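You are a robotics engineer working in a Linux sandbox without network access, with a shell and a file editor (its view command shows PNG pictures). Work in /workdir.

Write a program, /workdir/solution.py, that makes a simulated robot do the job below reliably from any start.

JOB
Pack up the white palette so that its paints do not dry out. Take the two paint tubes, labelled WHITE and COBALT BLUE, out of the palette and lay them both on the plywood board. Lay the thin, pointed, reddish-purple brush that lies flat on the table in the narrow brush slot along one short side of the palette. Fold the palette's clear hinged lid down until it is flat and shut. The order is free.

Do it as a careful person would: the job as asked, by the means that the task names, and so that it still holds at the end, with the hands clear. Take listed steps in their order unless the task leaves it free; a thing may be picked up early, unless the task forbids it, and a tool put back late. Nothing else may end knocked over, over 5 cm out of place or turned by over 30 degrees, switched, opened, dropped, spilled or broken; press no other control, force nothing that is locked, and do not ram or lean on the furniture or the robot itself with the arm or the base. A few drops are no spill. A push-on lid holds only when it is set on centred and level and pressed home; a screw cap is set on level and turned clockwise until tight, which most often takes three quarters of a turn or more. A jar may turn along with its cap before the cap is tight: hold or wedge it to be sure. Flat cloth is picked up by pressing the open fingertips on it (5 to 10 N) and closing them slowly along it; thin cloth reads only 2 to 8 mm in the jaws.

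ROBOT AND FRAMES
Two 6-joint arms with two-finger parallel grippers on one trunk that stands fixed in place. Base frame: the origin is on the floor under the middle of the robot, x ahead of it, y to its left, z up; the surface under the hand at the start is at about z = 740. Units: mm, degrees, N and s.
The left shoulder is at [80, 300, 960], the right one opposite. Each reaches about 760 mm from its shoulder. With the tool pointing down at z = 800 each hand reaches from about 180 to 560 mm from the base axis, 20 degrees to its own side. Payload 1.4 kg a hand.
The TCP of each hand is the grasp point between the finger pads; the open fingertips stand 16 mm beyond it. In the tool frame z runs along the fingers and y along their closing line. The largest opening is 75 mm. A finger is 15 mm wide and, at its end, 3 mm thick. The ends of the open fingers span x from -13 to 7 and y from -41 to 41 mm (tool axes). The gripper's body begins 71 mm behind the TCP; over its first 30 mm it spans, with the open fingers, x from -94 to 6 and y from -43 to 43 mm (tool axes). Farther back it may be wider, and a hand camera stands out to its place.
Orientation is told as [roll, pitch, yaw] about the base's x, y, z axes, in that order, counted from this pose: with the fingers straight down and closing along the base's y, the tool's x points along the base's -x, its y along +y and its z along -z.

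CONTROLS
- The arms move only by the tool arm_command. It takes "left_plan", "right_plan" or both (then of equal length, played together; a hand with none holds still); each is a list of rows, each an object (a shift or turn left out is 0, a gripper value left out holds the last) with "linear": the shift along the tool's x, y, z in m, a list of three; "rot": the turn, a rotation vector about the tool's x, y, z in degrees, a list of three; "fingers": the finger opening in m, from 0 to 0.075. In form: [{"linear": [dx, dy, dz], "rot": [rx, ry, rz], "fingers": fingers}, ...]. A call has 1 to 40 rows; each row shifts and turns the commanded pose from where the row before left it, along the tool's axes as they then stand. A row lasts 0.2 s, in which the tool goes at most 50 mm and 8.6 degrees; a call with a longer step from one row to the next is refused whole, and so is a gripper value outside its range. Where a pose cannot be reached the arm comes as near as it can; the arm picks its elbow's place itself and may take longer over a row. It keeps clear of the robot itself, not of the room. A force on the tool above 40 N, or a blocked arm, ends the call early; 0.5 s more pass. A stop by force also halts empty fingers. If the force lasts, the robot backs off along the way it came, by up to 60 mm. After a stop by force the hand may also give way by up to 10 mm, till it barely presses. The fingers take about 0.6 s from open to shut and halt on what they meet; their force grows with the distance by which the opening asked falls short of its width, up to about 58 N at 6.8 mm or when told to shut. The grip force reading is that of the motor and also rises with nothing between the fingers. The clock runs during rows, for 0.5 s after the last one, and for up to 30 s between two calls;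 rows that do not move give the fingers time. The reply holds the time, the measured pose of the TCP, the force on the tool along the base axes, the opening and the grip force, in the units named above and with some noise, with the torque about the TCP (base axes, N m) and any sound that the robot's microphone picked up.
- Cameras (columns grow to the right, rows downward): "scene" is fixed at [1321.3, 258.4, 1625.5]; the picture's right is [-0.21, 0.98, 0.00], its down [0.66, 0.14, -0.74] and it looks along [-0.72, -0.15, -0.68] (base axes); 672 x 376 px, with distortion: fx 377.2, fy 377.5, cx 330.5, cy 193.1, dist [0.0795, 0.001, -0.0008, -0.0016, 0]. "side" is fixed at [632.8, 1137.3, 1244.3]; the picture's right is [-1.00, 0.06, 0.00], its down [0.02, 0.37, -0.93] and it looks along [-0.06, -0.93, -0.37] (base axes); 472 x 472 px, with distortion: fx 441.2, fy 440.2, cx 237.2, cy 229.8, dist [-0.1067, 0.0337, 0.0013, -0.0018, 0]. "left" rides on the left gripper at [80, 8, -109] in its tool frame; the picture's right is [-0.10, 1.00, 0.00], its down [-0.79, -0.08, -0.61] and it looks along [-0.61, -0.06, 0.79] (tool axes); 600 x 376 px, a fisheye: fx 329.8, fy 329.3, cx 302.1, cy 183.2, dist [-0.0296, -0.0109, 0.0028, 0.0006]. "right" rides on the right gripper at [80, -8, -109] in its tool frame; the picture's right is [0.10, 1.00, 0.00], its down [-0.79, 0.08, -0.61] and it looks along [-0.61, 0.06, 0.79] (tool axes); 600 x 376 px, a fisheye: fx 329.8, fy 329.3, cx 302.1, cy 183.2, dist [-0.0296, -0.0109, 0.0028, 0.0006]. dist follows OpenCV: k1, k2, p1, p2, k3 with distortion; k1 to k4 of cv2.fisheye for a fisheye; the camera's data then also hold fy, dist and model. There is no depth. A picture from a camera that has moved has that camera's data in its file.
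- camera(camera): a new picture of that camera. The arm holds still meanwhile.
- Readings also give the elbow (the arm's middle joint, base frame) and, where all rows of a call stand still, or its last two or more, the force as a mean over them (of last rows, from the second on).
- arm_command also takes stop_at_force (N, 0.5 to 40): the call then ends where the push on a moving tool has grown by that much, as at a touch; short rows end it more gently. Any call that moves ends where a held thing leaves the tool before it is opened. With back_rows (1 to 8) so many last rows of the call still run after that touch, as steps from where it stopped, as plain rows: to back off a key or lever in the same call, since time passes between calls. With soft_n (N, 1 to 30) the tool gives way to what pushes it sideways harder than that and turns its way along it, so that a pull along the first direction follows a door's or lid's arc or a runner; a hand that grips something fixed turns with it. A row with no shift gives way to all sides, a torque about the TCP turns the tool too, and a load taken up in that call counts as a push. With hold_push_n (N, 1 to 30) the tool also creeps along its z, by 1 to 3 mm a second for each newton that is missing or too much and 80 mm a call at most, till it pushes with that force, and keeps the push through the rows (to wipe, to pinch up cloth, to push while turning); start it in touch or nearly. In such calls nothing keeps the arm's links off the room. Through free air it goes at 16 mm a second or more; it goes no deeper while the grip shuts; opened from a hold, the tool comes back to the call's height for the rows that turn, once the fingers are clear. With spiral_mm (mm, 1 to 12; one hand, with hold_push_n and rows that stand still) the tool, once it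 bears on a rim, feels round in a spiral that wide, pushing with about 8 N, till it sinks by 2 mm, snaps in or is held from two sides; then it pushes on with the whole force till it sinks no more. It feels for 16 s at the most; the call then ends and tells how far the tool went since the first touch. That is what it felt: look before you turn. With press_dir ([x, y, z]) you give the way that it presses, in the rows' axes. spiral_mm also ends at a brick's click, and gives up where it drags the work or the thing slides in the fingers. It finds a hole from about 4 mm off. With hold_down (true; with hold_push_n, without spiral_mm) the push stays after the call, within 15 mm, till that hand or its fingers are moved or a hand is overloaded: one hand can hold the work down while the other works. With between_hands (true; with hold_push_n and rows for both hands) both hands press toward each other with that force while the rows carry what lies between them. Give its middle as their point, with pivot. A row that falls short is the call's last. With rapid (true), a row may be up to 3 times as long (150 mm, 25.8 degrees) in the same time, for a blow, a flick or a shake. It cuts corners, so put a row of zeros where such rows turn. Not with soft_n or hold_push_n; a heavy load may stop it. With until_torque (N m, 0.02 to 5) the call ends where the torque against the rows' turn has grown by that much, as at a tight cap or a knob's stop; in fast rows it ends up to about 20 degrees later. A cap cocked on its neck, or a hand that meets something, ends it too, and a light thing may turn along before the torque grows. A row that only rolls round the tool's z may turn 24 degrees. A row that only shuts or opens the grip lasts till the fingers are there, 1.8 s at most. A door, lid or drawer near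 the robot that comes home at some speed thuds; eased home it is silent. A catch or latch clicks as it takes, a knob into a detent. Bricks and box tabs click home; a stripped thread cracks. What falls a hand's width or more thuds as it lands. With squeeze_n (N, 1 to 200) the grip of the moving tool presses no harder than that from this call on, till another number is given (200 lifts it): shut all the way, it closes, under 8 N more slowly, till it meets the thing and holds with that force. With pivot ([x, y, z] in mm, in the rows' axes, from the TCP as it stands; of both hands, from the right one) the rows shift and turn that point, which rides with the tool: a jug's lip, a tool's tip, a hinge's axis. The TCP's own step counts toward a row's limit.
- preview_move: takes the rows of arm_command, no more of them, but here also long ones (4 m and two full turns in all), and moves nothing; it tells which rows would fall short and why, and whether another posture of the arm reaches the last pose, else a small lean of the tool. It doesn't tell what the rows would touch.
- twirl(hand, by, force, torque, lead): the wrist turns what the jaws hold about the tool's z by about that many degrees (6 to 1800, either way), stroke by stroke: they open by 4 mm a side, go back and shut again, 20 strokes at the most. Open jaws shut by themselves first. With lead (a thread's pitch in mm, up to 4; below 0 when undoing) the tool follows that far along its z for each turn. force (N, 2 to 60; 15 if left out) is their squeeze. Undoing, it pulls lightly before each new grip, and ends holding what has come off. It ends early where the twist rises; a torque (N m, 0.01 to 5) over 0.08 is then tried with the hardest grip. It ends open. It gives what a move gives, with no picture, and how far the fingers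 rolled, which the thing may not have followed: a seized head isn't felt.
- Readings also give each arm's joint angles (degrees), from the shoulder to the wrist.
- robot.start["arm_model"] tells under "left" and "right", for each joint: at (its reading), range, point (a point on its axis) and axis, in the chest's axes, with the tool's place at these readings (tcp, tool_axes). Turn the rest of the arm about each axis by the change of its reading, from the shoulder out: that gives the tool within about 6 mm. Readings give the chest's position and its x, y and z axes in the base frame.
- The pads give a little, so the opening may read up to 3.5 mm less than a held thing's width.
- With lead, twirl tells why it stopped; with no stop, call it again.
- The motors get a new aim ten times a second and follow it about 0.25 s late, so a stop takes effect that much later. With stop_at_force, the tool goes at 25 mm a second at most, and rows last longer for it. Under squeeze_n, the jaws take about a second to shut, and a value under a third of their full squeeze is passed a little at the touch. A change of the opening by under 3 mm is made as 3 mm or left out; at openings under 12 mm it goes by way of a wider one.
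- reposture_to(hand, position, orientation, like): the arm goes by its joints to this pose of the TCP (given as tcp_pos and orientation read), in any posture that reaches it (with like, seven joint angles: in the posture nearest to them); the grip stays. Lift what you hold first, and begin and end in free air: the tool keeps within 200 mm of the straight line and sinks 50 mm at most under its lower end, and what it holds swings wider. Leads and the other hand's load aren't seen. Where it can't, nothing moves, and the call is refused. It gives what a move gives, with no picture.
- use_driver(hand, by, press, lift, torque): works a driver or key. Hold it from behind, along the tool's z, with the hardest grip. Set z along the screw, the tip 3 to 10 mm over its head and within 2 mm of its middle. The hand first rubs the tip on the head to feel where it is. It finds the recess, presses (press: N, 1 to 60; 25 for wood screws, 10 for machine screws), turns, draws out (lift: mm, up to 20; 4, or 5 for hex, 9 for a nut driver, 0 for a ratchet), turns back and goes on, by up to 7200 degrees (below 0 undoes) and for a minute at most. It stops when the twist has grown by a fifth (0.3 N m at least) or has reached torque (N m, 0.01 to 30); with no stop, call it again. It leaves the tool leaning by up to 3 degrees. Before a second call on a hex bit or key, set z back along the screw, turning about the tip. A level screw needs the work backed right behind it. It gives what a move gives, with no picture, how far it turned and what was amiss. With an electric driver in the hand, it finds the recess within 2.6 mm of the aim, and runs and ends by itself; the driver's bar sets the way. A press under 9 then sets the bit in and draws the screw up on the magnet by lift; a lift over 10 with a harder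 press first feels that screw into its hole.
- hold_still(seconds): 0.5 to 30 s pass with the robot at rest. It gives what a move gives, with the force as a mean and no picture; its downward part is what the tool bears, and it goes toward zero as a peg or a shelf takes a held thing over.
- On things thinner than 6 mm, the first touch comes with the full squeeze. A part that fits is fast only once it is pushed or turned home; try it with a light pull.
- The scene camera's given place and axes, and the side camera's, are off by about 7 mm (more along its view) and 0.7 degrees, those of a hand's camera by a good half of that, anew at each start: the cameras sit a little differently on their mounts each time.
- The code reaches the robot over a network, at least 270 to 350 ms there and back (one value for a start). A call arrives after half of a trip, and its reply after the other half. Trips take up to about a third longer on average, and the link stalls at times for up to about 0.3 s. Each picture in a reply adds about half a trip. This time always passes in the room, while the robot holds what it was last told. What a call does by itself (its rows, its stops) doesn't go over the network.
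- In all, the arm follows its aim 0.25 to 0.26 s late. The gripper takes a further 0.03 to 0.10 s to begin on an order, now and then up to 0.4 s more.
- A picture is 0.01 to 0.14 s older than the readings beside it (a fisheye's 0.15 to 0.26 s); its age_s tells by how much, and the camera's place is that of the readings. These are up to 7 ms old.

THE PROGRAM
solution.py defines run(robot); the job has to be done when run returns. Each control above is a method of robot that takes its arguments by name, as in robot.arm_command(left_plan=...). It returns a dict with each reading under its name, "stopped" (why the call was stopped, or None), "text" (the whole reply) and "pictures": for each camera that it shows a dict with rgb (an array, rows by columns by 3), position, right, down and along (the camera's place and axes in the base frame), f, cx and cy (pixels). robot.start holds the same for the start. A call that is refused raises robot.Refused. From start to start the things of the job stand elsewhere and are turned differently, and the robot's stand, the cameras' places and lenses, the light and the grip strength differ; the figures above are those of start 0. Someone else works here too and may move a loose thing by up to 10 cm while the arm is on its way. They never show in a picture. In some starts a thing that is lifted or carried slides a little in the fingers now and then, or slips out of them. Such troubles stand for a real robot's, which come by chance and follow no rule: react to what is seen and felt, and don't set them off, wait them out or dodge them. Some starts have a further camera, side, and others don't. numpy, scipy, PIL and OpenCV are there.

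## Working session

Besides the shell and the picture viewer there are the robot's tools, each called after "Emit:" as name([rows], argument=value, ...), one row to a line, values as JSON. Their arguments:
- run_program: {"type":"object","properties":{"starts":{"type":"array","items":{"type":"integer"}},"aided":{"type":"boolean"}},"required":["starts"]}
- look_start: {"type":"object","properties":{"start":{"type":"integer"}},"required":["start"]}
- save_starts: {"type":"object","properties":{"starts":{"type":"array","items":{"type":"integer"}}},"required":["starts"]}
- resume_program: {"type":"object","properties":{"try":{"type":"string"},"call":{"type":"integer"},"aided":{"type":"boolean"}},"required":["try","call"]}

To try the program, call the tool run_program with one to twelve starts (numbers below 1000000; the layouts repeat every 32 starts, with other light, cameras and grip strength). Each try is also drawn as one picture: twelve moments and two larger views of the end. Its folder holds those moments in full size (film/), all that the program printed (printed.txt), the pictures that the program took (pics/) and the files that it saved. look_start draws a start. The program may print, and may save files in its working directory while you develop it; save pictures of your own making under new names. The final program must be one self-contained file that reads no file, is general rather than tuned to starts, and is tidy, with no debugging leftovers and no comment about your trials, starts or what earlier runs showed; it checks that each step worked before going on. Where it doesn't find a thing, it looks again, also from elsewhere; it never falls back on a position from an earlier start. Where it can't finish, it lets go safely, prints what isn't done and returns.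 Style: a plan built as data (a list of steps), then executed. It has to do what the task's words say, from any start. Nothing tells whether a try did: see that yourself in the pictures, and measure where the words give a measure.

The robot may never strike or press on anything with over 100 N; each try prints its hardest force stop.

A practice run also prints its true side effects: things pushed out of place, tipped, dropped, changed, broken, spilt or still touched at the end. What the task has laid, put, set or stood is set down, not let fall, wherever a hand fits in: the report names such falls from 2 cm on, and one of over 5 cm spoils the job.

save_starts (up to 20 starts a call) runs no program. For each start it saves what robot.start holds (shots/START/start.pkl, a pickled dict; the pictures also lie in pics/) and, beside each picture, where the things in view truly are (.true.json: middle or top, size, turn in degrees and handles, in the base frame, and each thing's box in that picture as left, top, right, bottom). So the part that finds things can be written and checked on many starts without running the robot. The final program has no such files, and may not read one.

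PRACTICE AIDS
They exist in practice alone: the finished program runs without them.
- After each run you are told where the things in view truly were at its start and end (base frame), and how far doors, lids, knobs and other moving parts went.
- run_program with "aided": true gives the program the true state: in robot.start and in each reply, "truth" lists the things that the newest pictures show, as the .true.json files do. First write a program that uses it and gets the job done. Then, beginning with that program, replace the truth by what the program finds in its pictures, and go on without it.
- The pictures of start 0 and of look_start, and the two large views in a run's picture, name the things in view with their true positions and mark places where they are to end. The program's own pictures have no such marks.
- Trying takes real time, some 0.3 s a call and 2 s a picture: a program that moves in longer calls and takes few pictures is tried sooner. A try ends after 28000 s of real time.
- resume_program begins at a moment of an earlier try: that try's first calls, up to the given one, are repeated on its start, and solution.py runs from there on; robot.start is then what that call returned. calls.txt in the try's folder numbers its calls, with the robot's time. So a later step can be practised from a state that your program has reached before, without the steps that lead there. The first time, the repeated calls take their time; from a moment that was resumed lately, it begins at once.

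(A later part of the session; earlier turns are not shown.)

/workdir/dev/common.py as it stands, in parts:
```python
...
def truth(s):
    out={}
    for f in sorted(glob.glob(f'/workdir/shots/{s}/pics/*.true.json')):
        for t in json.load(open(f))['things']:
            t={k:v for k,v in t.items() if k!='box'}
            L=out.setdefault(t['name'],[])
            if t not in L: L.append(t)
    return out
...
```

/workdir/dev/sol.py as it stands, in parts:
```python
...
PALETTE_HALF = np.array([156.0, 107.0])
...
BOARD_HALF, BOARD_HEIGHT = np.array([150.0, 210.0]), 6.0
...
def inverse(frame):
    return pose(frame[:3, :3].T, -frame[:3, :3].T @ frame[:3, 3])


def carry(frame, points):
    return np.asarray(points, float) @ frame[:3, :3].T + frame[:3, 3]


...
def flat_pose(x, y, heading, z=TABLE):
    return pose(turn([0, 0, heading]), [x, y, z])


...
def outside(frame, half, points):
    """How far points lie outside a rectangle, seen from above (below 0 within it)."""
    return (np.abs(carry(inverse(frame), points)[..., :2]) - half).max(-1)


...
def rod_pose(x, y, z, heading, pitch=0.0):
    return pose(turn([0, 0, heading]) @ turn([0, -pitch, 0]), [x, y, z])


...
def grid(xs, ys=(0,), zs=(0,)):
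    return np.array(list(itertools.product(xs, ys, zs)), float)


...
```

```bash
cd /workdir/dev; cat p5_job.py; cat dbg.py
```

```text
# ---------------------------------------------------------------- the job

CARRY_HEIGHT = 44.0  # of a carried thing's underside over the table, just clear of the palette's rim


@dataclass(frozen=True)
class Handling:
    """How one kind of thing is held. `dip` is how far the fingertips reach below its axis."""
    holds: tuple
    rise: float
    dip: float
    opening: float
    squeeze: float
    widths: tuple


BRUSH = Handling(holds=(0, -15, 18, -30, 34), rise=BRUSH_RISE, dip=3.5, opening=24, squeeze=25, widths=(2, 11))
TUBE = Handling(holds=(14, 24, 2), rise=TUBE_RISE, dip=8, opening=42, squeeze=15, widths=(14, 38))


@dataclass(frozen=True)
class Grip:
    """The hand's heading, lean and roll, and the place along the thing where it holds it."""
    hold: float
    heading: float
    lean: float
    roll: float

    def on(self, thing, handling):
        point = carry(thing, [self.hold, 0, 0]) + turn([0, 0, self.heading]) @ turn([self.roll, 0, 0]) @ [-3, 0, -handling.dip]
        return tool_pose(point, self.heading, self.lean, self.roll, FINGERTIPS)


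def backed_off(frame, distance):
    """A pose up and back from `frame`, halfway between straight up and along the fingers."""
    return shifted(frame, distance * unit([0, 0, 1] - frame[:3, 2]))


def lid_frame(palette, angle):
    """On the hinge, with y toward the lid's free edge and z through its top."""
    return palette @ pose(turn([angle, 0, 0]), HINGE)


def fouls(palette, tool, gap):
    """Whether the hand would meet the palette's walls, its open lid or the table."""
    along = np.arange(16, -50, -4)
    fingers = [[x, side * (gap / 2 + share * thickness), z] for z, thickness in zip(along, np.interp(-along, [-16, 5, 48], [3, 7.6, 24]))
               for x, side, share in itertools.product((-12, -3, 6), (-1, 1), (0, 1))]
    bulk = np.r_[grid((-94, -44, 6), (-48, 0, 48), (-71, -130)), grid((66, 94), (-20, 20), (-95, -123))]
    x, y, z = carry(inverse(palette) @ tool, fingers).T
    beyond = np.maximum(np.abs(x) - PALETTE_HALF[0], np.abs(y) - PALETTE_HALF[1])
    walls = (np.abs(beyond + RIM_INSET) < 2.5) | ((np.abs(x - np.mean(DIVIDER_X)) < 2.5) & (beyond < 0))
    low = carry(tool, bulk)[:, 2] - TABLE < np.where(outside(palette, PALETTE_HALF, carry(tool, bulk)) < 8, 39, 16)
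    lid = carry(inverse(lid_frame(palette, LID_OPEN)) @ tool, np.r_[fingers, bulk])
    return (walls & (z < DIVIDER_HEIGHT)).any() or low.any() or ((np.abs(lid[:, 0]) < 175) & (lid[:, 2] > 5)).any()


class Job:
    def __init__(self, robot):
        self.robot = robot
        self.world = World(robot.start)
        self.left, self.right = (Arm(robot, self.world, hand) for hand in HANDS)
        self.located = self.calibrated = self.right_parked = self.lid_down = self.lid_latched = False
        self.brush = None
        self.tubes_on_board = []
        self.taken_from = None

    @property
    def palette(self):
        return self.world.frame("palette")

    @property
    def board(self):
        return self.world.frame("board")

    # ---- looking

    def look_at(self, point, distance=300, heading=None, aside=0, leans=range(6, 39, 4), slant=20):
        """Take a picture with the left hand, so that the point shows beyond the open fingers."""
        arm, point = self.left, np.asarray(point, float)
        at = self.world.mounts[arm.hand][:3, 3] * [1, 0, 1] + turn([0, -slant, 0]) @ [0, 0, distance]
        heading = aside + (arm.bearing(point) if heading is None else heading)
        for share, lean in itertools.product((0, 0.5, 1), leans):
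            goal = tool_pose(point, heading + share * wrapped(arm.bearing(point) - heading), lean, at=at)
            if goal[2, 3] > TABLE + 65 and not fouls(self.palette, goal, 75) and arm.reaches(goal):
                arm.travel(goal)
                if arm.gap < 70:
                    arm.fingers(75)
                return arm.look()
        return None

    @staticmethod
    def confirm(view, name):
        count, share = view.seen[name]
        if count < 12 or share < 0.5:
            raise Setback(f"the {name} is not where it was expected")

    def locate_landmarks(self):
        cameras = [name for name in ("scene", "side") if name in self.robot.start["pictures"]]
        views = [View(self.robot.camera(camera=name)["pictures"][name]) for name in cameras]
        for name, least in (("palette", 0.35), ("board", 0.12)):
            spots = (spot_landmark(view, name, WORK_AREA) for view in views)
            place = next((place for score, *place in spots if score > least), None)
            if place is None:
                raise Setback(f"the {name} is not to be seen")
            self.world.put(name, place)
        for view in views:
            self.world.register(view)
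        self.located = True

    def calibrate(self):
        """See the left fingertips against the board; the brightest of several pictures has no specks."""
        brightest = 0
        for count, shift in enumerate(((-30, 40), (-30, -40), (20, 0), (-60, 0), (0, 70))):
            view = self.look_at(self.board[:3, 3] + [*shift, 0], 290, slant=30)
            if view is not None:
                view.rgb = brightest = np.maximum(brightest, view.rgb)
                if count and self.world.learn_fingertips(view, self.left.gap):
                    break
        self.calibrated = True

    def park_right(self):
        """Take the right hand away from the open lid, and over it to its far side."""
        arm, here = self.right, self.right.where()
        lid = lid_frame(self.palette, LID_OPEN)
        inside = carry(inverse(lid), here[:3, 3])[2] < LID_TOP
        arm.glide(shifted(here, self.palette[:3, :3] @ [0, 30 if inside else -15, 15]))
        arm.travel(tool_pose([300, self.palette[1, 3] - 330, TABLE + 290], 0, 20), clear=TABLE + 290)
        self.right_parked = True

    # ---- picking and placing

    def plan_grip(self, thing, handling, opening, suits=lambda grip: True):
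        """The most natural grip that the left arm reaches without touching anything else."""
        arm, options = self.left, []
        for (rank, hold), flip, skew, lean, roll in itertools.product(
                enumerate(handling.holds), (0, 180), (0, -8, 8), range(6, 39, 4), (0, -6, 6, -12, 12)):
            heading = wrapped(heading_of(thing[:3, 0]) + flip + skew)
            twist = abs(wrapped(heading - arm.bearing(thing[:3, 3]) + 15))
            cost = 5 * rank + 2.5 * abs(skew) + 1.5 * abs(roll) + abs(lean - 14) + max(0, lean - 30) + twist / 6
            if twist < 125:
                options.append((cost, Grip(hold, heading, lean, roll)))
        for _, grip in sorted(options, key=lambda option: option[0]):
            goal = grip.on(thing, handling)
            if (not fouls(self.palette, goal, opening) and arm.reaches(goal)
                    and arm.reaches(shifted(goal, [0, 0, CARRY_HEIGHT])) and suits(grip)):
                return grip
        raise Setback("there is no way to grip the thing where it lies")

    def check_hold(self, handling):
        if not handling.widths[0] < self.left.gap < handling.widths[1]:
            raise Setback("the thing is not in the fingers")

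    def grasp(self, thing, grip, handling, touch):
        """Go down from the hovering pose and shut the fingers; returns the thing's pose in the hand."""
        arm, goal = self.left, grip.on(thing, handling)
        near = backed_off(goal, 2 * handling.rise + 12)
        arm.glide(near)
        arm.settle(near, 1.5)
        arm.glide(goal, speed=30)
        arm.settle(goal, tries=3)
        if touch:
            arm.bear(touch)
        held = inverse(arm.where()) @ thing
        arm.fingers(0, rest=3, squeeze_n=handling.squeeze)
        self.taken_from = arm.where(), handling
        self.check_hold(handling)
        axis = unit(held[:3, 0] * [1, 0, 1])
        side = [0, np.sign(held[1, 1]), 0]
        return pose(np.array([axis, side, np.cross(axis, side)]).T, held[:3, 3] * [1, 0, 1])

    def convey(self, goal, held, handling):
        """Lift the held thing just over the palette's rim and bring it level to above `goal`."""
        arm = self.left

        def lifted(tool):
            return shifted(tool, [0, 0, max(12, TABLE + CARRY_HEIGHT + handling.rise - (tool @ held)[2, 3])])

        up = lifted(arm.where())
        arm.glide(up, speed=45)
        arm.settle(up, 2, tries=2)
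        self.check_hold(handling)
        arm.glide(lifted(goal), speed=90)
        self.check_hold(handling)

    def release(self, opening):
        self.left.fingers(opening, rest=2)
        self.taken_from = None
        here = self.left.where()
        self.left.glide(shifted(here, [0, 0, 12]), backed_off(here, 70), speed=50)

    def let_go(self):
        """Put back what is still held, and lift both hands clear."""
        if self.taken_from is not None:
            origin, handling = self.taken_from
            if self.left.gap > 2:
                height = max(self.left.where()[2, 3], origin[2, 3])
                self.left.glide(at_height(origin, height), origin)
            self.release(self.left.gap + 8)
        for arm in (self.left, self.right):
            here = arm.where()
            if here[2, 3] < TABLE + 80:
                arm.glide(backed_off(here, TABLE + 90 - here[2, 3]))

    # ---- the brush

    @property
    def slot(self):
        return self.palette @ flat_pose(SLOT_X, 0, -90, PALETTE_FLOOR)

    def brush_views(self):
        """Pictures in which the brush may show, the likeliest first."""
        if self.brush is not None:
            in_slot = outside(self.slot, SLOT_HALF, self.brush[:3, 3]) < 10
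            yield self.look_at(self.brush[:3, 3], 280, heading_of(self.slot[:3, 0]) if in_slot else None)
        gap = (carry(self.palette, [0, PALETTE_HALF[1], 0]) * 3 + self.board[:3, 3]) / 4
        for shift, distance in (((-20, 0), 400), ((-130, 0), 340), ((80, 0), 340), ((-80, 150), 380), ((60, 150), 380)):
            yield self.look_at(gap + [*shift, 0], distance)
        yield self.look_at(self.slot[:3, 3], 280, heading_of(self.slot[:3, 0]))
        yield self.look_at(self.palette[:3, 3], 340)

    def locate_brush(self):
        for view in filter(None, self.brush_views()):
            finder = BrushFinder(view)
            sighting = finder.find(around(view.pose, 420), 0)[0]
            for aside in (0, 30):
                if 0.2 < sighting.score < 0.6 or (sighting.score > 0.2 and np.linalg.norm((sighting.frame - finder.view.pose)[:3, 3]) > 380):
                    finder = BrushFinder(self.look_at(carry(sighting.frame, [-27, 0, 0]), 320, aside=aside) or view)
                    sighting = finder.find(around(sighting.frame, 130), 0)[0]
            if sighting.score >= 0.6:
                return self.brush_in_space(finder, sighting.frame)
        raise Setback("the brush is not to be seen")

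    def brush_in_space(self, finder, frame):
        """Give a sighting its height: that of the table or the board, or else by a second picture."""
        trace = finder.trace(frame)
        if outside(self.palette, PALETTE_HALF, carry(frame, grid((-55, 0, 55)))).min() > 0:
            on_board = np.mean(outside(self.board, BOARD_HALF, carry(frame, grid((-55, 0, 55)))) < 0)
            return fit_brush([trace], shifted(frame, [0, 0, BOARD_HEIGHT * on_board]))
        seen_along = heading_of((frame - finder.view.pose)[:3, 3])
        for aside in (30, -30, 55):
            view = self.look_at(frame[:3, 3], 260, seen_along, aside)
            if view is not None:
                other = BrushFinder(view)
                sighting = other.find(around(frame, 60), 0)[0]
                if sighting.score > 0.35:
                    return fit_brush([trace, replace(other.trace(sighting.frame), whole=sighting.score > 0.6)], frame, level=False)
        raise Setback("the brush shows from one side only")

    def brush_is_stowed(self):
        self.brush = self.locate_brush()
        ends = carry(inverse(self.slot) @ self.brush, grid((-BRUSH_HALF, BRUSH_HALF)))
        return bool((np.abs(ends) < [*(SLOT_HALF + 6), 16]).all())

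    def stow_brush(self):
        arm = self.left

        def in_slot(grip):
            flip = 180 * (abs(wrapped(grip.heading - heading_of(self.brush[:3, 0]))) > 90)
            return self.slot @ flat_pose(0, 0, flip, BRUSH_RISE + 5)

        def suits(grip):
            goal = replace(grip, heading=heading_of(self.slot[:3, 0]), roll=0).on(in_slot(grip), BRUSH)
            return not fouls(self.palette, goal, 8) and arm.reaches(goal) and arm.reaches(shifted(goal, [0, 0, 40]))

        opening = 14 if outside(self.slot, SLOT_HALF, self.brush[:3, 3]) < 0 else BRUSH.opening
        grip = self.plan_grip(self.brush, BRUSH, opening, suits)
        arm.travel(backed_off(grip.on(self.brush, BRUSH), 75))
        arm.fingers(opening)
        sighting = BrushFinder(arm.look()).refine(self.brush)
        if sighting.score < 0.5 or np.linalg.norm((sighting.frame - self.brush)[:3, 3]) > 15:
            raise Setback("the brush is no longer where it was seen")
        grip = replace(grip, heading=grip.heading + wrapped(heading_of(sighting.frame[:3, 0]) - heading_of(self.brush[:3, 0])))
        self.brush = sighting.frame
        held = self.grasp(self.brush, grip, BRUSH, touch=3 * (self.brush[2, 3] < TABLE + 12))
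        self.draw_from_under_palette()
        self.convey(in_slot(grip) @ inverse(held), held, BRUSH)
        self.confirm(arm.look(), "palette")
        goal = in_slot(grip) @ inverse(held)
        self.brush = in_slot(grip)
        arm.glide(shifted(goal, [0, 0, 30]))
        arm.settle(shifted(goal, [0, 0, 30]))
        arm.glide(goal, speed=25)
        arm.settle(goal, 1.5, tries=2)
        self.release(14)

    def draw_from_under_palette(self):
        """Where an end of the gripped brush is under the palette's edge, slide it out before lifting."""
        ends = carry(self.brush, grid((-BRUSH_HALF, BRUSH_HALF)))
        depths = -outside(self.palette, PALETTE_HALF, ends)
        if depths.max() > -5 and depths.min() < -20 and self.brush[2, 3] < TABLE + 10:
            way = unit((ends[depths.argmin()] - ends[depths.argmax()]) * [1, 1, 0])
            length = next(step for step in range(10, 200, 5) if outside(self.palette, PALETTE_HALF, ends + step * way).min() > 10 or step > 80)
            self.left.glide(shifted(self.left.where(), length * way + [0, 0, 2]), speed=25)
            self.world.level_palette()

    # ---- the tubes

    def on_board(self, tube):
        return outside(self.board, BOARD_HALF, carry(tube, grid((-56, 60), (-15, 15)))).max() < 0

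    def tubes_in(self, view, area, floor, least=0.85):
        """The distinct tubes in a view. The palette's walls look much like one, so more is asked there."""
        found = []
        for sighting in TubeFinder(view).find(area, floor) if view else ():
            apart = all(outside(other.frame, (70, 20), sighting.frame[:3, 3]) > 0 for other in found)
            points = carry(sighting.frame, grid((-50, 0, 55), (-8, 8)))
            beyond = outside(self.palette, PALETTE_HALF, points)
            among_paints = beyond.max() < -3 and carry(inverse(self.palette), points)[:, 0].min() > DIVIDER_X[1]
            if apart and sighting.score >= (least if among_paints or beyond.min() > 25 else 0.95):
                found.append(sighting)
        return found

    def board_holds(self, count):
        """Whether that many tubes are seen to lie wholly on the board."""
        if len(self.tubes_on_board) < count:
            return False
        middle = carry(self.board, np.mean([tube[:3, 3] for tube in self.tubes_on_board], axis=0))
        most = []
        for distance, aside in ((300, 0), (300, -35), (380, 30)):
            view = self.look_at(middle, distance, aside=aside)
            found = self.tubes_in(view, around(self.board, 230), BOARD_HEIGHT, 0.75)
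            most = max(most, [inverse(self.board) @ item.frame for item in found if self.on_board(item.frame)], key=len)
            if len(most) >= count:
                break
        self.tubes_on_board = most
        return len(most) >= count

    def locate_loose_tube(self):
        """A tube that is not yet on the board, and the height of what it lies on."""
        middle = self.palette[:3, 3]
        gap = (middle + self.board[:3, 3]) / 2
        for point, distance, aside in ((middle, 290, 15), (middle, 290, -10), (gap, 340, 0), (middle, 340, 35),
                                       (gap - [120, 0, 0], 340, 0), (gap + [100, 0, 0], 340, 0), (self.board[:3, 3], 380, 0)):
            view = self.look_at(point, distance, aside=aside)
            floor = PALETTE_FLOOR if point is middle else 0
            found = [item for item in self.tubes_in(view, around(pose(np.eye(3), point), 200), floor) if not self.on_board(item.frame)]
            if found:
                return max(found[:2], key=lambda item: item.frame[1, 3] + 300 * item.score).frame, floor
        raise Setback("no tube is to be seen off the board")

    def spot_on_board(self, tube, tool):
        """Where the tube is to lie, in the board's frame, when it is held by a hand at `tool`."""
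        level = rod_pose(*tube[:3, 3], heading_of(tube[:3, 0]))
        heading = heading_of(np.cross(tool[:3, 1], [0, 0, 1]))
        others = [self.board @ other for other in self.tubes_on_board]
        best = self.board[:3, 3] + [-30, -10 if others else 60, 0]
        points = carry(self.board, grid(range(-75, 76, 15), range(-135, 136, 15), (BOARD_HEIGHT + TUBE_RISE,)))
        for point in sorted(points, key=lambda point: np.linalg.norm(point - best)):
            spot = rod_pose(*point, heading_of(tube[:3, 0]) + self.left.bearing(point) - heading)
            goal = spot @ inverse(level) @ tool
            roomy = all(outside(other, (75, 68), carry(spot, grid((-56, 0, 60)))).min() > 0 for other in others)
            if roomy and self.left.reaches(goal) and self.left.reaches(shifted(goal, [0, 0, CARRY_HEIGHT])):
                return inverse(self.board) @ spot, inverse(self.board) @ goal
        raise Setback("there is no free place on the board within reach")

    def move_tube(self):
        arm = self.left
        tube, floor = self.locate_loose_tube()
        grip = self.plan_grip(tube, TUBE, TUBE.opening)
        arm.travel(backed_off(grip.on(tube, TUBE), 85))
        sighting = TubeFinder(arm.look()).refine(tube, floor)
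        change = carry(inverse(tube) @ sighting.frame, [grip.hold, 0, 0])[1]
        if sighting.score < 0.55 or abs(change) > 8:
            raise Setback("the tube is no longer where it was seen")
        if sighting.score > 0.85:
            tube = shifted(tube, tube[:3, 1] * change)
        arm.fingers(TUBE.opening)
        held = self.grasp(tube, grip, TUBE, touch=0)
        spot, goal = self.spot_on_board(arm.where() @ held, arm.where())
        self.convey(self.board @ goal, held, TUBE)
        self.confirm(arm.look(), "board")
        goal = self.board @ goal
        arm.glide(at_height(goal, arm.where()[2, 3]), goal, speed=40)
        arm.settle(goal, 2, tries=2)
        arm.bear(2.5)
        self.tubes_on_board.append(spot)
        self.release(TUBE.opening + 6)

    # ---- the lid

    def pusher(self, angle, over, reach=200):
        """The right hand with its shut fingertips `over` the top of the lid at that angle."""
        point = carry(lid_frame(self.palette, angle), [np.interp(angle, [0, 60], [-70, -100]), reach, LID_TOP + over])
        heading = heading_of(self.palette[:3, 0]) + np.interp(angle, [0, 70], [30, 0])
        return tool_pose(point, heading, np.interp(angle, [0, 70], [22, 16]), max(0, angle - 85), FINGERTIPS)

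    def prop(self, angle, reach=208):
        """The left hand with its shut fingers under the lid's free edge at that angle."""
        point = carry(lid_frame(self.palette, angle), [-10, reach, np.interp(angle, [0, 60], [2, 24])])
        return tool_pose(point, heading_of(self.palette[:3, 0]) + 15, 0, -62, (-3, 0, 16))

    def lower_lid(self):
        """The right hand tips the lid over onto the left fingers, and both bring it down together."""
        left, right = self.left, self.right
        left.fingers(0)
        right.travel(shifted(self.pusher(LID_OPEN, 50), [-30, 0, 105]), clear=TABLE + 280)
        self.confirm(right.look(), "palette")
        right.fingers(0)
        left.travel(self.prop(56))
        right.glide(shifted(self.pusher(LID_OPEN, 55), [0, 0, 70]), self.pusher(LID_OPEN, 50), speed=90)
        right.glide(*[self.pusher(angle, 8) for angle in (LID_OPEN, 100, 90, 80, 70, 60)], speed=50)
        for angle in (46, 34, 22, 14):
            left.glide(self.prop(angle), speed=45)
            right.glide(self.pusher(angle + 2, 8))
        left.glide(self.prop(8), self.prop(6.5, 222), self.prop(4.5, 245), self.prop(6, 265), speed=25)
        left.glide(shifted(self.prop(6, 320), [0, 0, 90]), speed=90)
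        self.lid_down = True

    def latch_lid(self):
        arm = self.right
        arm.glide(self.pusher(0, 60, 205))
        arm.look()
        arm.glide(self.pusher(0, 25, 208), self.pusher(0, 9, 208), speed=30)
        arm.sounds.clear()
        for force in (4, 10, 16, 21, 26, 30, 34):
            arm.bear(force)
            if any("click" in sound for sound in arm.sounds):
                self.lid_latched = True
                break
        arm.bear(3)
        arm.glide(backed_off(arm.where(), 80))


@dataclass(frozen=True)
class Step:
    """`act` is tried until `check` finds the goal met, provided that the goals in `needs` are."""
    goal: str
    check: object
    act: object
    needs: tuple = ()
    tries: int = 3


PLAN = [
    Step("palette and board found", lambda job: job.located, Job.locate_landmarks),
    Step("right hand clear of the lid", lambda job: job.right_parked, Job.park_right),
    Step("left hand calibrated", lambda job: job.calibrated, Job.calibrate),
    Step("brush in its slot", Job.brush_is_stowed, Job.stow_brush, tries=6),
    Step("one tube on the board", lambda job: job.board_holds(1), Job.move_tube, tries=5),
    Step("both tubes on the board", lambda job: job.board_holds(2), Job.move_tube, tries=5),
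    Step("lid folded down", lambda job: job.lid_down, Job.lower_lid),
    Step("lid latched", lambda job: job.lid_latched, Job.latch_lid),
]


def achieve(job, step):
    for attempt in range(step.tries + 1):
        try:
            if step.check(job):
                return True
            if attempt < step.tries:
                step.act(job)
        except Setback as trouble:
            print(f"{step.goal}: {trouble}")
            job.let_go()
    return False


def run(robot):
    job = Job(robot)
    for step in PLAN:
        if not achieve(job, step):
            print("Not done:", step.goal)
            return
    print("Done.")
import pickle, time as _t
class Rec:
    def __init__(s,robot):
        s.r=robot; s.start=robot.start; s.Refused=robot.Refused; s.f=open('log.pkl','wb'); pickle.dump(('start',{},robot.start),s.f); s.n=0
    def __getattr__(s,name):
        fn=getattr(s.r,name)
        def call(**k):
            out=fn(**k); s.n+=1; pickle.dump((name,k,out),s.f); s.f.flush(); return out
        return call
_run=run
def _fmt(x):
    if isinstance(x,np.ndarray) and x.shape==(4,4): return f'<{x[0,3]:.1f} {x[1,3]:.1f} {x[2,3]:.1f} h{heading_of(x[:3,0]):.1f} p{np.degrees(np.arcsin(x[2,0])):.1f}>'
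    if isinstance(x,np.ndarray): return str(x.round(1).tolist())
    if isinstance(x,Sighting): return f'{x.name} {x.score:.2f} {_fmt(x.frame)}'
    if isinstance(x,View): return 'view '+' '.join(f'{a}/{b:.2f}' for a,b in x.seen.values())
    if isinstance(x,(list,tuple)): return '['+', '.join(_fmt(i) for i in x[:4])+']'
    if isinstance(x,Grip): return f'Grip({x.hold},{x.heading:.0f},{x.lean},{x.roll})'
    return str(x)[:60]
def run(robot):
    robot=Rec(robot); out=open('trace.txt','w')
    def spy(cls,name):
        if not hasattr(cls,name): return
        fn=getattr(cls,name)
        def w(self,*a,**k):
            t=_t.process_time(); r=fn(self,*a,**k); t=_t.process_time()-t
            extra=f' gap {self.gap} push {self.push} tip {_fmt(carry(self.where(),FINGERTIPS))} {self.sounds}' if name in ('settle','bear','fingers') else ''
            if name=='look': extra=' '+_fmt(self.world.state[:8])
            if name=='learn_fingertips': extra=' '+_fmt(self.state[23:26])
            print(robot.n,cls.__name__[0]+'.'+name,_fmt(a[0]) if name in ('bear','fingers') else '',_fmt(r)+extra,f'({t:.1f}s)' if t>1 else '',file=out,flush=True); return r
        setattr(cls,name,w)
    for cls,names in ((Job,'plan_grip grasp locate_brush brush_is_stowed board_holds locate_loose_tube spot_on_board brush_in_hand lid_height'),(Arm,'settle bear fingers look'),(TubeFinder,'find'),(BrushFinder,'find'),(World,'learn_fingertips level_palette')):
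        for n in names.split(): spy(cls,n)
    _run(robot)
```

View /workdir/start0/pics/000_scene.png

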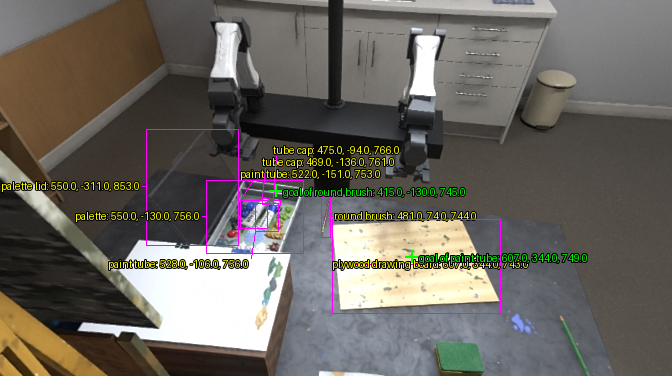

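```bash
cd /workdir; ls; ls tries 2>/dev/null | tail -30; ls dev; cat dev/tl.py; cat dev/rp.py; cat dev/common.py; nproc; free -g; df -h . | tail -1
```

```text
dev
pics
runs
shots
solution.py
start0
c1.pkl
cache.py
common.py
dbg.py
e1.py
e2.py
e3.py
e4.py
fit0.py
fits.pkl
geo.py
kfit.py
mk.sh
mv0.py
mv1.py
ov.py
p1_geo.py
p2_world.py
p3_find.py
p4_arm.py
p5_job.py
rec.py
rp.py
sc.png
sol.py
t1.py
t10.py
t11.py
t12.py
t13.py
t2.py
t3.py
t4.py
t5.py
t6.py
t7.py
t8.py
t9.py
tl.py
"""timeline: truth changes, sounds and stops of a run; optional trace range"""
from common import *; import sys
d='../runs/'+sys.argv[1]; L=readlog(d); last={}; ev=[]
for i,(n,k,o) in enumerate(L):
    for t in o.get('truth') or []:
        nm=t['name']
        if nm not in ('palette','round brush','paint tube','palette lid','plywood drawing board'): continue
        v=np.array([t['now']]) if nm=='palette lid' else np.r_[t['centre'],t['yaw']]
        old=last.setdefault(nm,[])
        if not any(np.abs(v-w).max()<=2 for w in old[-(3 if nm=='paint tube' else 1):]):
            if i: ev.append((i,f'{i} TRUE {nm} {v.round(1).tolist()} tilt {t.get("tilt")}'))
            old.append(v)
    if n!='camera' and i:
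        s=[l for l in o['text'].splitlines() if l.startswith('heard')]
        if s or o['stopped']: ev.append((i,f'{i} EVENT {s} {(o["stopped"] or "")[:70]}'))
if len(sys.argv)>2:
    a,b=map(int,sys.argv[2:4])
    ev+=[(int(l.split()[0]),l.rstrip()[:150]) for l in open(d+'/trace.txt') if a<=int(l.split()[0])<=b]
print('\n'.join(e for _,e in sorted(ev,key=lambda e:e[0])))
from common import *
import sol
from sol import *
def big(im,k): return cv2.resize(im,None,fx=k,fy=k,interpolation=cv2.INTER_CUBIC)
def line(im,uv,col,k=1):
    cv2.polylines(im,[np.clip(((uv+.5)*k-.5)*16,-1e6,1e6).astype(np.int32)],False,col,1,cv2.LINE_AA,4)
def dots(im,uv,col,k=1):
    for p in np.clip((uv+.5)*k-.5,-1e4,1e4): cv2.circle(im,(int(p[0]*16),int(p[1]*16)),10,col,-1,cv2.LINE_AA,4)
def views_of(d):
    """registers all pictures of a run again; yields (view, world, truth, reply)"""
    L=readlog(d); st=L[0][2]; W=World(st); last=st
    sc=View(st['pictures']['scene'])
    for n in LANDMARKS: W.state[W.PLACE[n]][:3]=spot_landmark(sc,n,WORK_AREA)[1:]
    for c,p in st['pictures'].items():
        if c not in HANDS:
            v=View(p); v.raw=p['rgb']; v.cam=c; W.register(v); yield v,W,st.get('truth'),st
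    for n,k,o in L[1:]:
        if n!='camera':
            if 'time' in o: last=o
            continue
        h=k['camera']; p=o['pictures'][h]
        if h in HANDS:
            v=View(p,h); ang=W.chains[h].solve(v.pose@inverse(W.mounts[h]),np.array(last[h+'_joint angles'])[JOINTS],margin=-1)[0]
            W.register(v,ang,last[h+'_finger_gap']); v.angles=ang
        else: v=View(p); W.register(v)
        v.raw=p['rgb']; v.cam=h
        yield v,W,o.get('truth'),last
def overlay(v,W,k=1):
    im=big(np.array(v.raw),k) if k!=1 else np.array(v.raw)
    P=W.frame('palette'); eye=carry(inverse(P),v.pose[:3,3])
    for pts,_,_,kind in palette_edges(eye): dots(im,v.project(carry(P,pts)),[(255,0,0),(0,255,0),(0,128,255)][kind],k)
    for pts,_,_,kind in board_edges(): dots(im,v.project(carry(W.frame('board'),pts)),(255,0,0),k)
    return im
def unpack(c):
    f,ce,di,fi=c['lens']; p=c['pose']
    v=View(dict(rgb=c['raw'],f=f[0],fy=f[1],cx=ce[0],cy=ce[1],dist=di,model='fisheye' if fi else '',right=p[:3,0],down=p[:3,1],along=p[:3,2],position=p[:3,3]),c['cam'] if c['cam'] in HANDS else None)
    v.free=c['free'].astype(np.float32); v.raw=c['raw']; v.seen=c['seen']; return v
def true_map(c):
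    """maps true base coordinates to the filter's frame"""
    T=truth(c['s']%32 if c['s']>=40 else c['s']); a=T['palette'][0]
    P=c['P']; return flat_pose(P[0,3],P[1,3],heading_of(P[:3,0]))@inverse(flat_pose(*a['centre'][:2],a['yaw']-90)),T
import pickle, json, glob, numpy as np, cv2, os
def load(s):
    return pickle.load(open(f'/workdir/shots/{s}/start.pkl','rb'))
def truth(s):
    out={}
    for f in sorted(glob.glob(f'/workdir/shots/{s}/pics/*.true.json')):
        for t in json.load(open(f))['things']:
            t={k:v for k,v in t.items() if k!='box'}
            L=out.setdefault(t['name'],[])
            if t not in L: L.append(t)
    return out
def save(name,rgb): cv2.imwrite(name,cv2.cvtColor(np.ascontiguousarray(rgb),cv2.COLOR_RGB2BGR))
def sheet(ims,cols):
    h=max(i.shape[0] for i in ims); w=max(i.shape[1] for i in ims)
    rows=(len(ims)+cols-1)//cols
    S=np.zeros((rows*h,cols*w,3),np.uint8)
    for k,i in enumerate(ims):
        S[k//cols*h:k//cols*h+i.shape[0],k%cols*w:k%cols*w+i.shape[1]]=i
    return S
def readlog(d):
    L=[]
    with open(d+'/log.pkl','rb') as f:
        while True:
            try: L.append(pickle.load(f))
            except EOFError: break
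    return L
2
               total        used        free      shared  buff/cache   available
Mem:               3           0           3           0           0           3
Swap:              0           0           0
/dev/vda        252G  2.4G   79G   3% /
```

```bash
cd /workdir/dev; ls ../runs; cat > t14.py <<'E'
from rp import *
for s in range(32):
    T=truth(s); p=T['palette'][0]; b=T['round brush'][0]; bd=T['plywood drawing board'][0]
    P=flat_pose(*p['centre'][:2],p['yaw']-90)
    B=rod_pose(*b['centre'],b['yaw'])
    ends=carry(inverse(P)@B,grid((-95.5,0,95.5)))
    print(s,p['centre'],round(p['yaw']-90,1),p.get('tilt'),'| brush',b['centre'],b['yaw'],b.get('tilt'),ends[:,:2].round().tolist(),outside(np.eye(4),PALETTE_HALF,ends).round(),'board',outside(flat_pose(*bd['centre'][:2],bd['yaw']-90),BOARD_HALF,carry(B,grid((-95.5,0,95.5)))).round())
E
python t14.py
```

```text
003_start4
004_start1
004_start18
004_start2
004_start29
004_start7
004_start8
005_start1
006_start1
007_start0
007_start22
007_start5
008_start1
009_start0
009_start10
009_start18
009_start2
009_start22
009_start26
009_start29
009_start9
0 [550.0, -130.0, 756.0] 0.0 0 | brush [481.0, 74.0, 744.0] 3.0 60 [[-164.0, 199.0], [-69.0, 204.0], [26.0, 209.0]] [ 92.  97. 102.] board [79. 75. 96.]
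1 [499.0, -31.0, 756.0] 0.0 0 | brush [406.0, 188.0, 744.0] 176.0 1 [[2.0, 212.0], [-93.0, 219.0], [-188.0, 226.0]] [105. 112. 119.] board [ 1. -8. 38.]
2 [449.0, -31.0, 756.0] 0.0 0 | brush [457.0, 140.0, 744.0] -144.0 1 [[85.0, 227.0], [8.0, 171.0], [-69.0, 115.0]] [120.  64.   8.] board [ 68. 135. 201.]
3 [453.0, -78.0, 756.0] 1.0 0 | brush [446.0, 116.0, 744.0] 27.0 1 [[-89.0, 152.0], [-4.0, 194.0], [82.0, 236.0]] [ 45.  87. 129.] board [121.  44.  81.]
4 [549.0, -81.0, 756.0] 0.0 0 | brush [594.0, 93.0, 744.0] 161.0 1 [[135.0, 143.0], [45.0, 174.0], [-45.0, 205.0]] [36. 67. 98.] board [63. 58. 53.]
5 [449.0, -131.0, 756.0] 0.0 0 | brush [422.0, 99.0, 744.0] -174.0 1 [[68.0, 240.0], [-27.0, 230.0], [-122.0, 220.0]] [133. 123. 113.] board [ 67. 113. 159.]
6 [499.0, -81.0, 756.0] 0.0 0 | brush [453.0, 86.0, 744.0] -178.0 1 [[49.0, 170.0], [-46.0, 167.0], [-141.0, 164.0]] [63. 60. 57.] board [ 90. 105. 181.]
7 [549.0, -81.0, 756.0] 0.0 0 | brush [624.0, 101.0, 744.0] 3.0 1 [[-20.0, 177.0], [75.0, 182.0], [170.0, 187.0]] [70. 75. 80.] board [110. 141. 172.]
8 [549.0, -81.0, 756.0] 0.0 0 | brush [488.0, 150.0, 744.0] -175.0 1 [[34.0, 239.0], [-61.0, 231.0], [-156.0, 223.0]] [132. 124. 116.] board [-38. -30.  37.]
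9 [499.0, -81.0, 756.0] 0.0 0 | brush [341.0, 96.0, 744.0] 84.0 1 [[-168.0, 82.0], [-158.0, 177.0], [-148.0, 272.0]] [ 12.  70. 165.] board [269. 174.  80.]
10 [499.0, -81.0, 756.0] 0.0 0 | brush [414.0, 90.0, 744.0] 161.0 1 [[5.0, 140.0], [-85.0, 171.0], [-175.0, 202.0]] [33. 64. 95.] board [116.  71.  98.]
11 [549.0, -81.0, 756.0] 0.0 0 | brush [512.0, 114.0, 744.0] 23.0 1 [[-125.0, 158.0], [-37.0, 195.0], [51.0, 232.0]] [ 51.  88. 125.] board [141.  92.  42.]
12 [449.0, -31.0, 756.0] 0.0 0 | brush [334.0, 113.0, 744.0] -178.0 1 [[-20.0, 147.0], [-115.0, 144.0], [-210.0, 141.0]] [40. 37. 54.] board [ 67.  91. 178.]
13 [499.0, -81.0, 756.0] 0.0 0 | brush [383.0, 90.0, 744.0] 141.0 1 [[-42.0, 111.0], [-116.0, 171.0], [-190.0, 231.0]] [  4.  64. 124.] board [96. 39. -2.]
14 [499.0, -131.0, 756.0] 0.0 0 | brush [505.0, 46.0, 744.0] -179.0 1 [[101.0, 179.0], [6.0, 177.0], [-89.0, 175.0]] [72. 70. 68.] board [163. 158. 153.]
15 [549.0, -81.0, 756.0] 0.0 0 | brush [542.0, 57.0, 744.0] -4.0 1 [[-102.0, 145.0], [-7.0, 138.0], [88.0, 131.0]] [38. 31. 24.] board [161. 156. 151.]
16 [449.0, -81.0, 756.0] 0.0 0 | brush [501.0, 153.0, 744.0] 5.0 1 [[-43.0, 226.0], [52.0, 234.0], [147.0, 242.0]] [119. 127. 135.] board [-18. -20. -22.]
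17 [549.0, -31.0, 756.0] 0.0 0 | brush [543.0, 137.0, 744.0] -178.0 1 [[89.0, 171.0], [-6.0, 168.0], [-101.0, 165.0]] [64. 61. 58.] board [138. 133. 128.]
18 [550.0, -81.0, 758.0] 0.0 1 | brush [605.0, 74.0, 744.0] 41.0 2 [[-17.0, 92.0], [55.0, 155.0], [127.0, 218.0]] [-15.  48. 111.] board [273. 188. 104.]
19 [549.0, -81.0, 756.0] 0.0 0 | brush [499.0, 123.0, 744.0] -24.0 1 [[-137.0, 243.0], [-50.0, 204.0], [37.0, 165.0]] [136.  97.  58.] board [18. -3. 36.]
20 [449.0, -81.0, 756.0] 0.0 0 | brush [530.0, 138.0, 744.0] 166.0 1 [[174.0, 196.0], [81.0, 219.0], [-12.0, 242.0]] [ 89. 112. 135.] board [  5. -18. -41.]
21 [499.0, -82.0, 756.0] 0.0 0 | brush [399.0, 108.0, 744.0] 175.0 1 [[-5.0, 182.0], [-100.0, 190.0], [-195.0, 198.0]] [75. 83. 91.] board [138. 117. 119.]
22 [450.0, -83.0, 758.0] 0.0 1 | brush [506.0, 79.0, 744.0] 138.0 2 [[127.0, 98.0], [56.0, 162.0], [-15.0, 226.0]] [ -9.  55. 119.] board [290. 233. 175.]
23 [449.0, -81.0, 756.0] 0.0 0 | brush [392.0, 86.0, 744.0] 154.0 1 [[29.0, 125.0], [-57.0, 167.0], [-143.0, 209.0]] [ 18.  60. 102.] board [264. 223. 183.]
24 [499.0, -131.0, 756.0] 0.0 0 | brush [569.0, 5.0, 744.0] -173.0 1 [[165.0, 148.0], [70.0, 136.0], [-25.0, 124.0]] [41. 29. 17.] board [127. 154. 180.]
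25 [499.0, -31.0, 756.0] 0.0 0 | brush [491.0, 116.0, 744.0] 22.0 1 [[-97.0, 111.0], [-8.0, 147.0], [81.0, 183.0]] [ 4. 40. 76.] board [205. 161. 118.]
26 [500.0, -82.0, 758.0] 0.0 1 | brush [394.0, 86.0, 744.0] 134.0 2 [[-40.0, 99.0], [-106.0, 168.0], [-172.0, 237.0]] [ -8.  61. 130.] board [103.  34.  52.]
27 [549.0, -81.0, 756.0] 0.0 0 | brush [476.0, 101.0, 744.0] 171.0 1 [[21.0, 167.0], [-73.0, 182.0], [-167.0, 197.0]] [60. 75. 90.] board [119. 116. 113.]
28 [499.0, -83.0, 758.0] -1.0 1 | brush [375.0, 72.0, 744.0] 142.0 2 [[-50.0, 95.0], [-127.0, 153.0], [-203.0, 210.0]] [-12.  46. 103.] board [262. 216. 170.]
29 [557.0, -77.0, 756.0] 4.0 0 | brush [433.0, 43.0, 744.0] -172.0 1 [[-20.0, 135.0], [-115.0, 128.0], [-211.0, 122.0]] [28. 21. 55.] board [158. 174. 191.]
30 [549.0, -81.0, 756.0] 0.0 0 | brush [466.0, 78.0, 744.0] 172.0 1 [[12.0, 146.0], [-83.0, 159.0], [-178.0, 172.0]] [39. 52. 65.] board [208. 226. 244.]
31 [499.0, -31.0, 756.0] 0.0 0 | brush [495.0, 124.0, 744.0] 164.0 1 [[88.0, 129.0], [-4.0, 155.0], [-96.0, 181.0]] [22. 48. 74.] board [190. 152. 115.]
```

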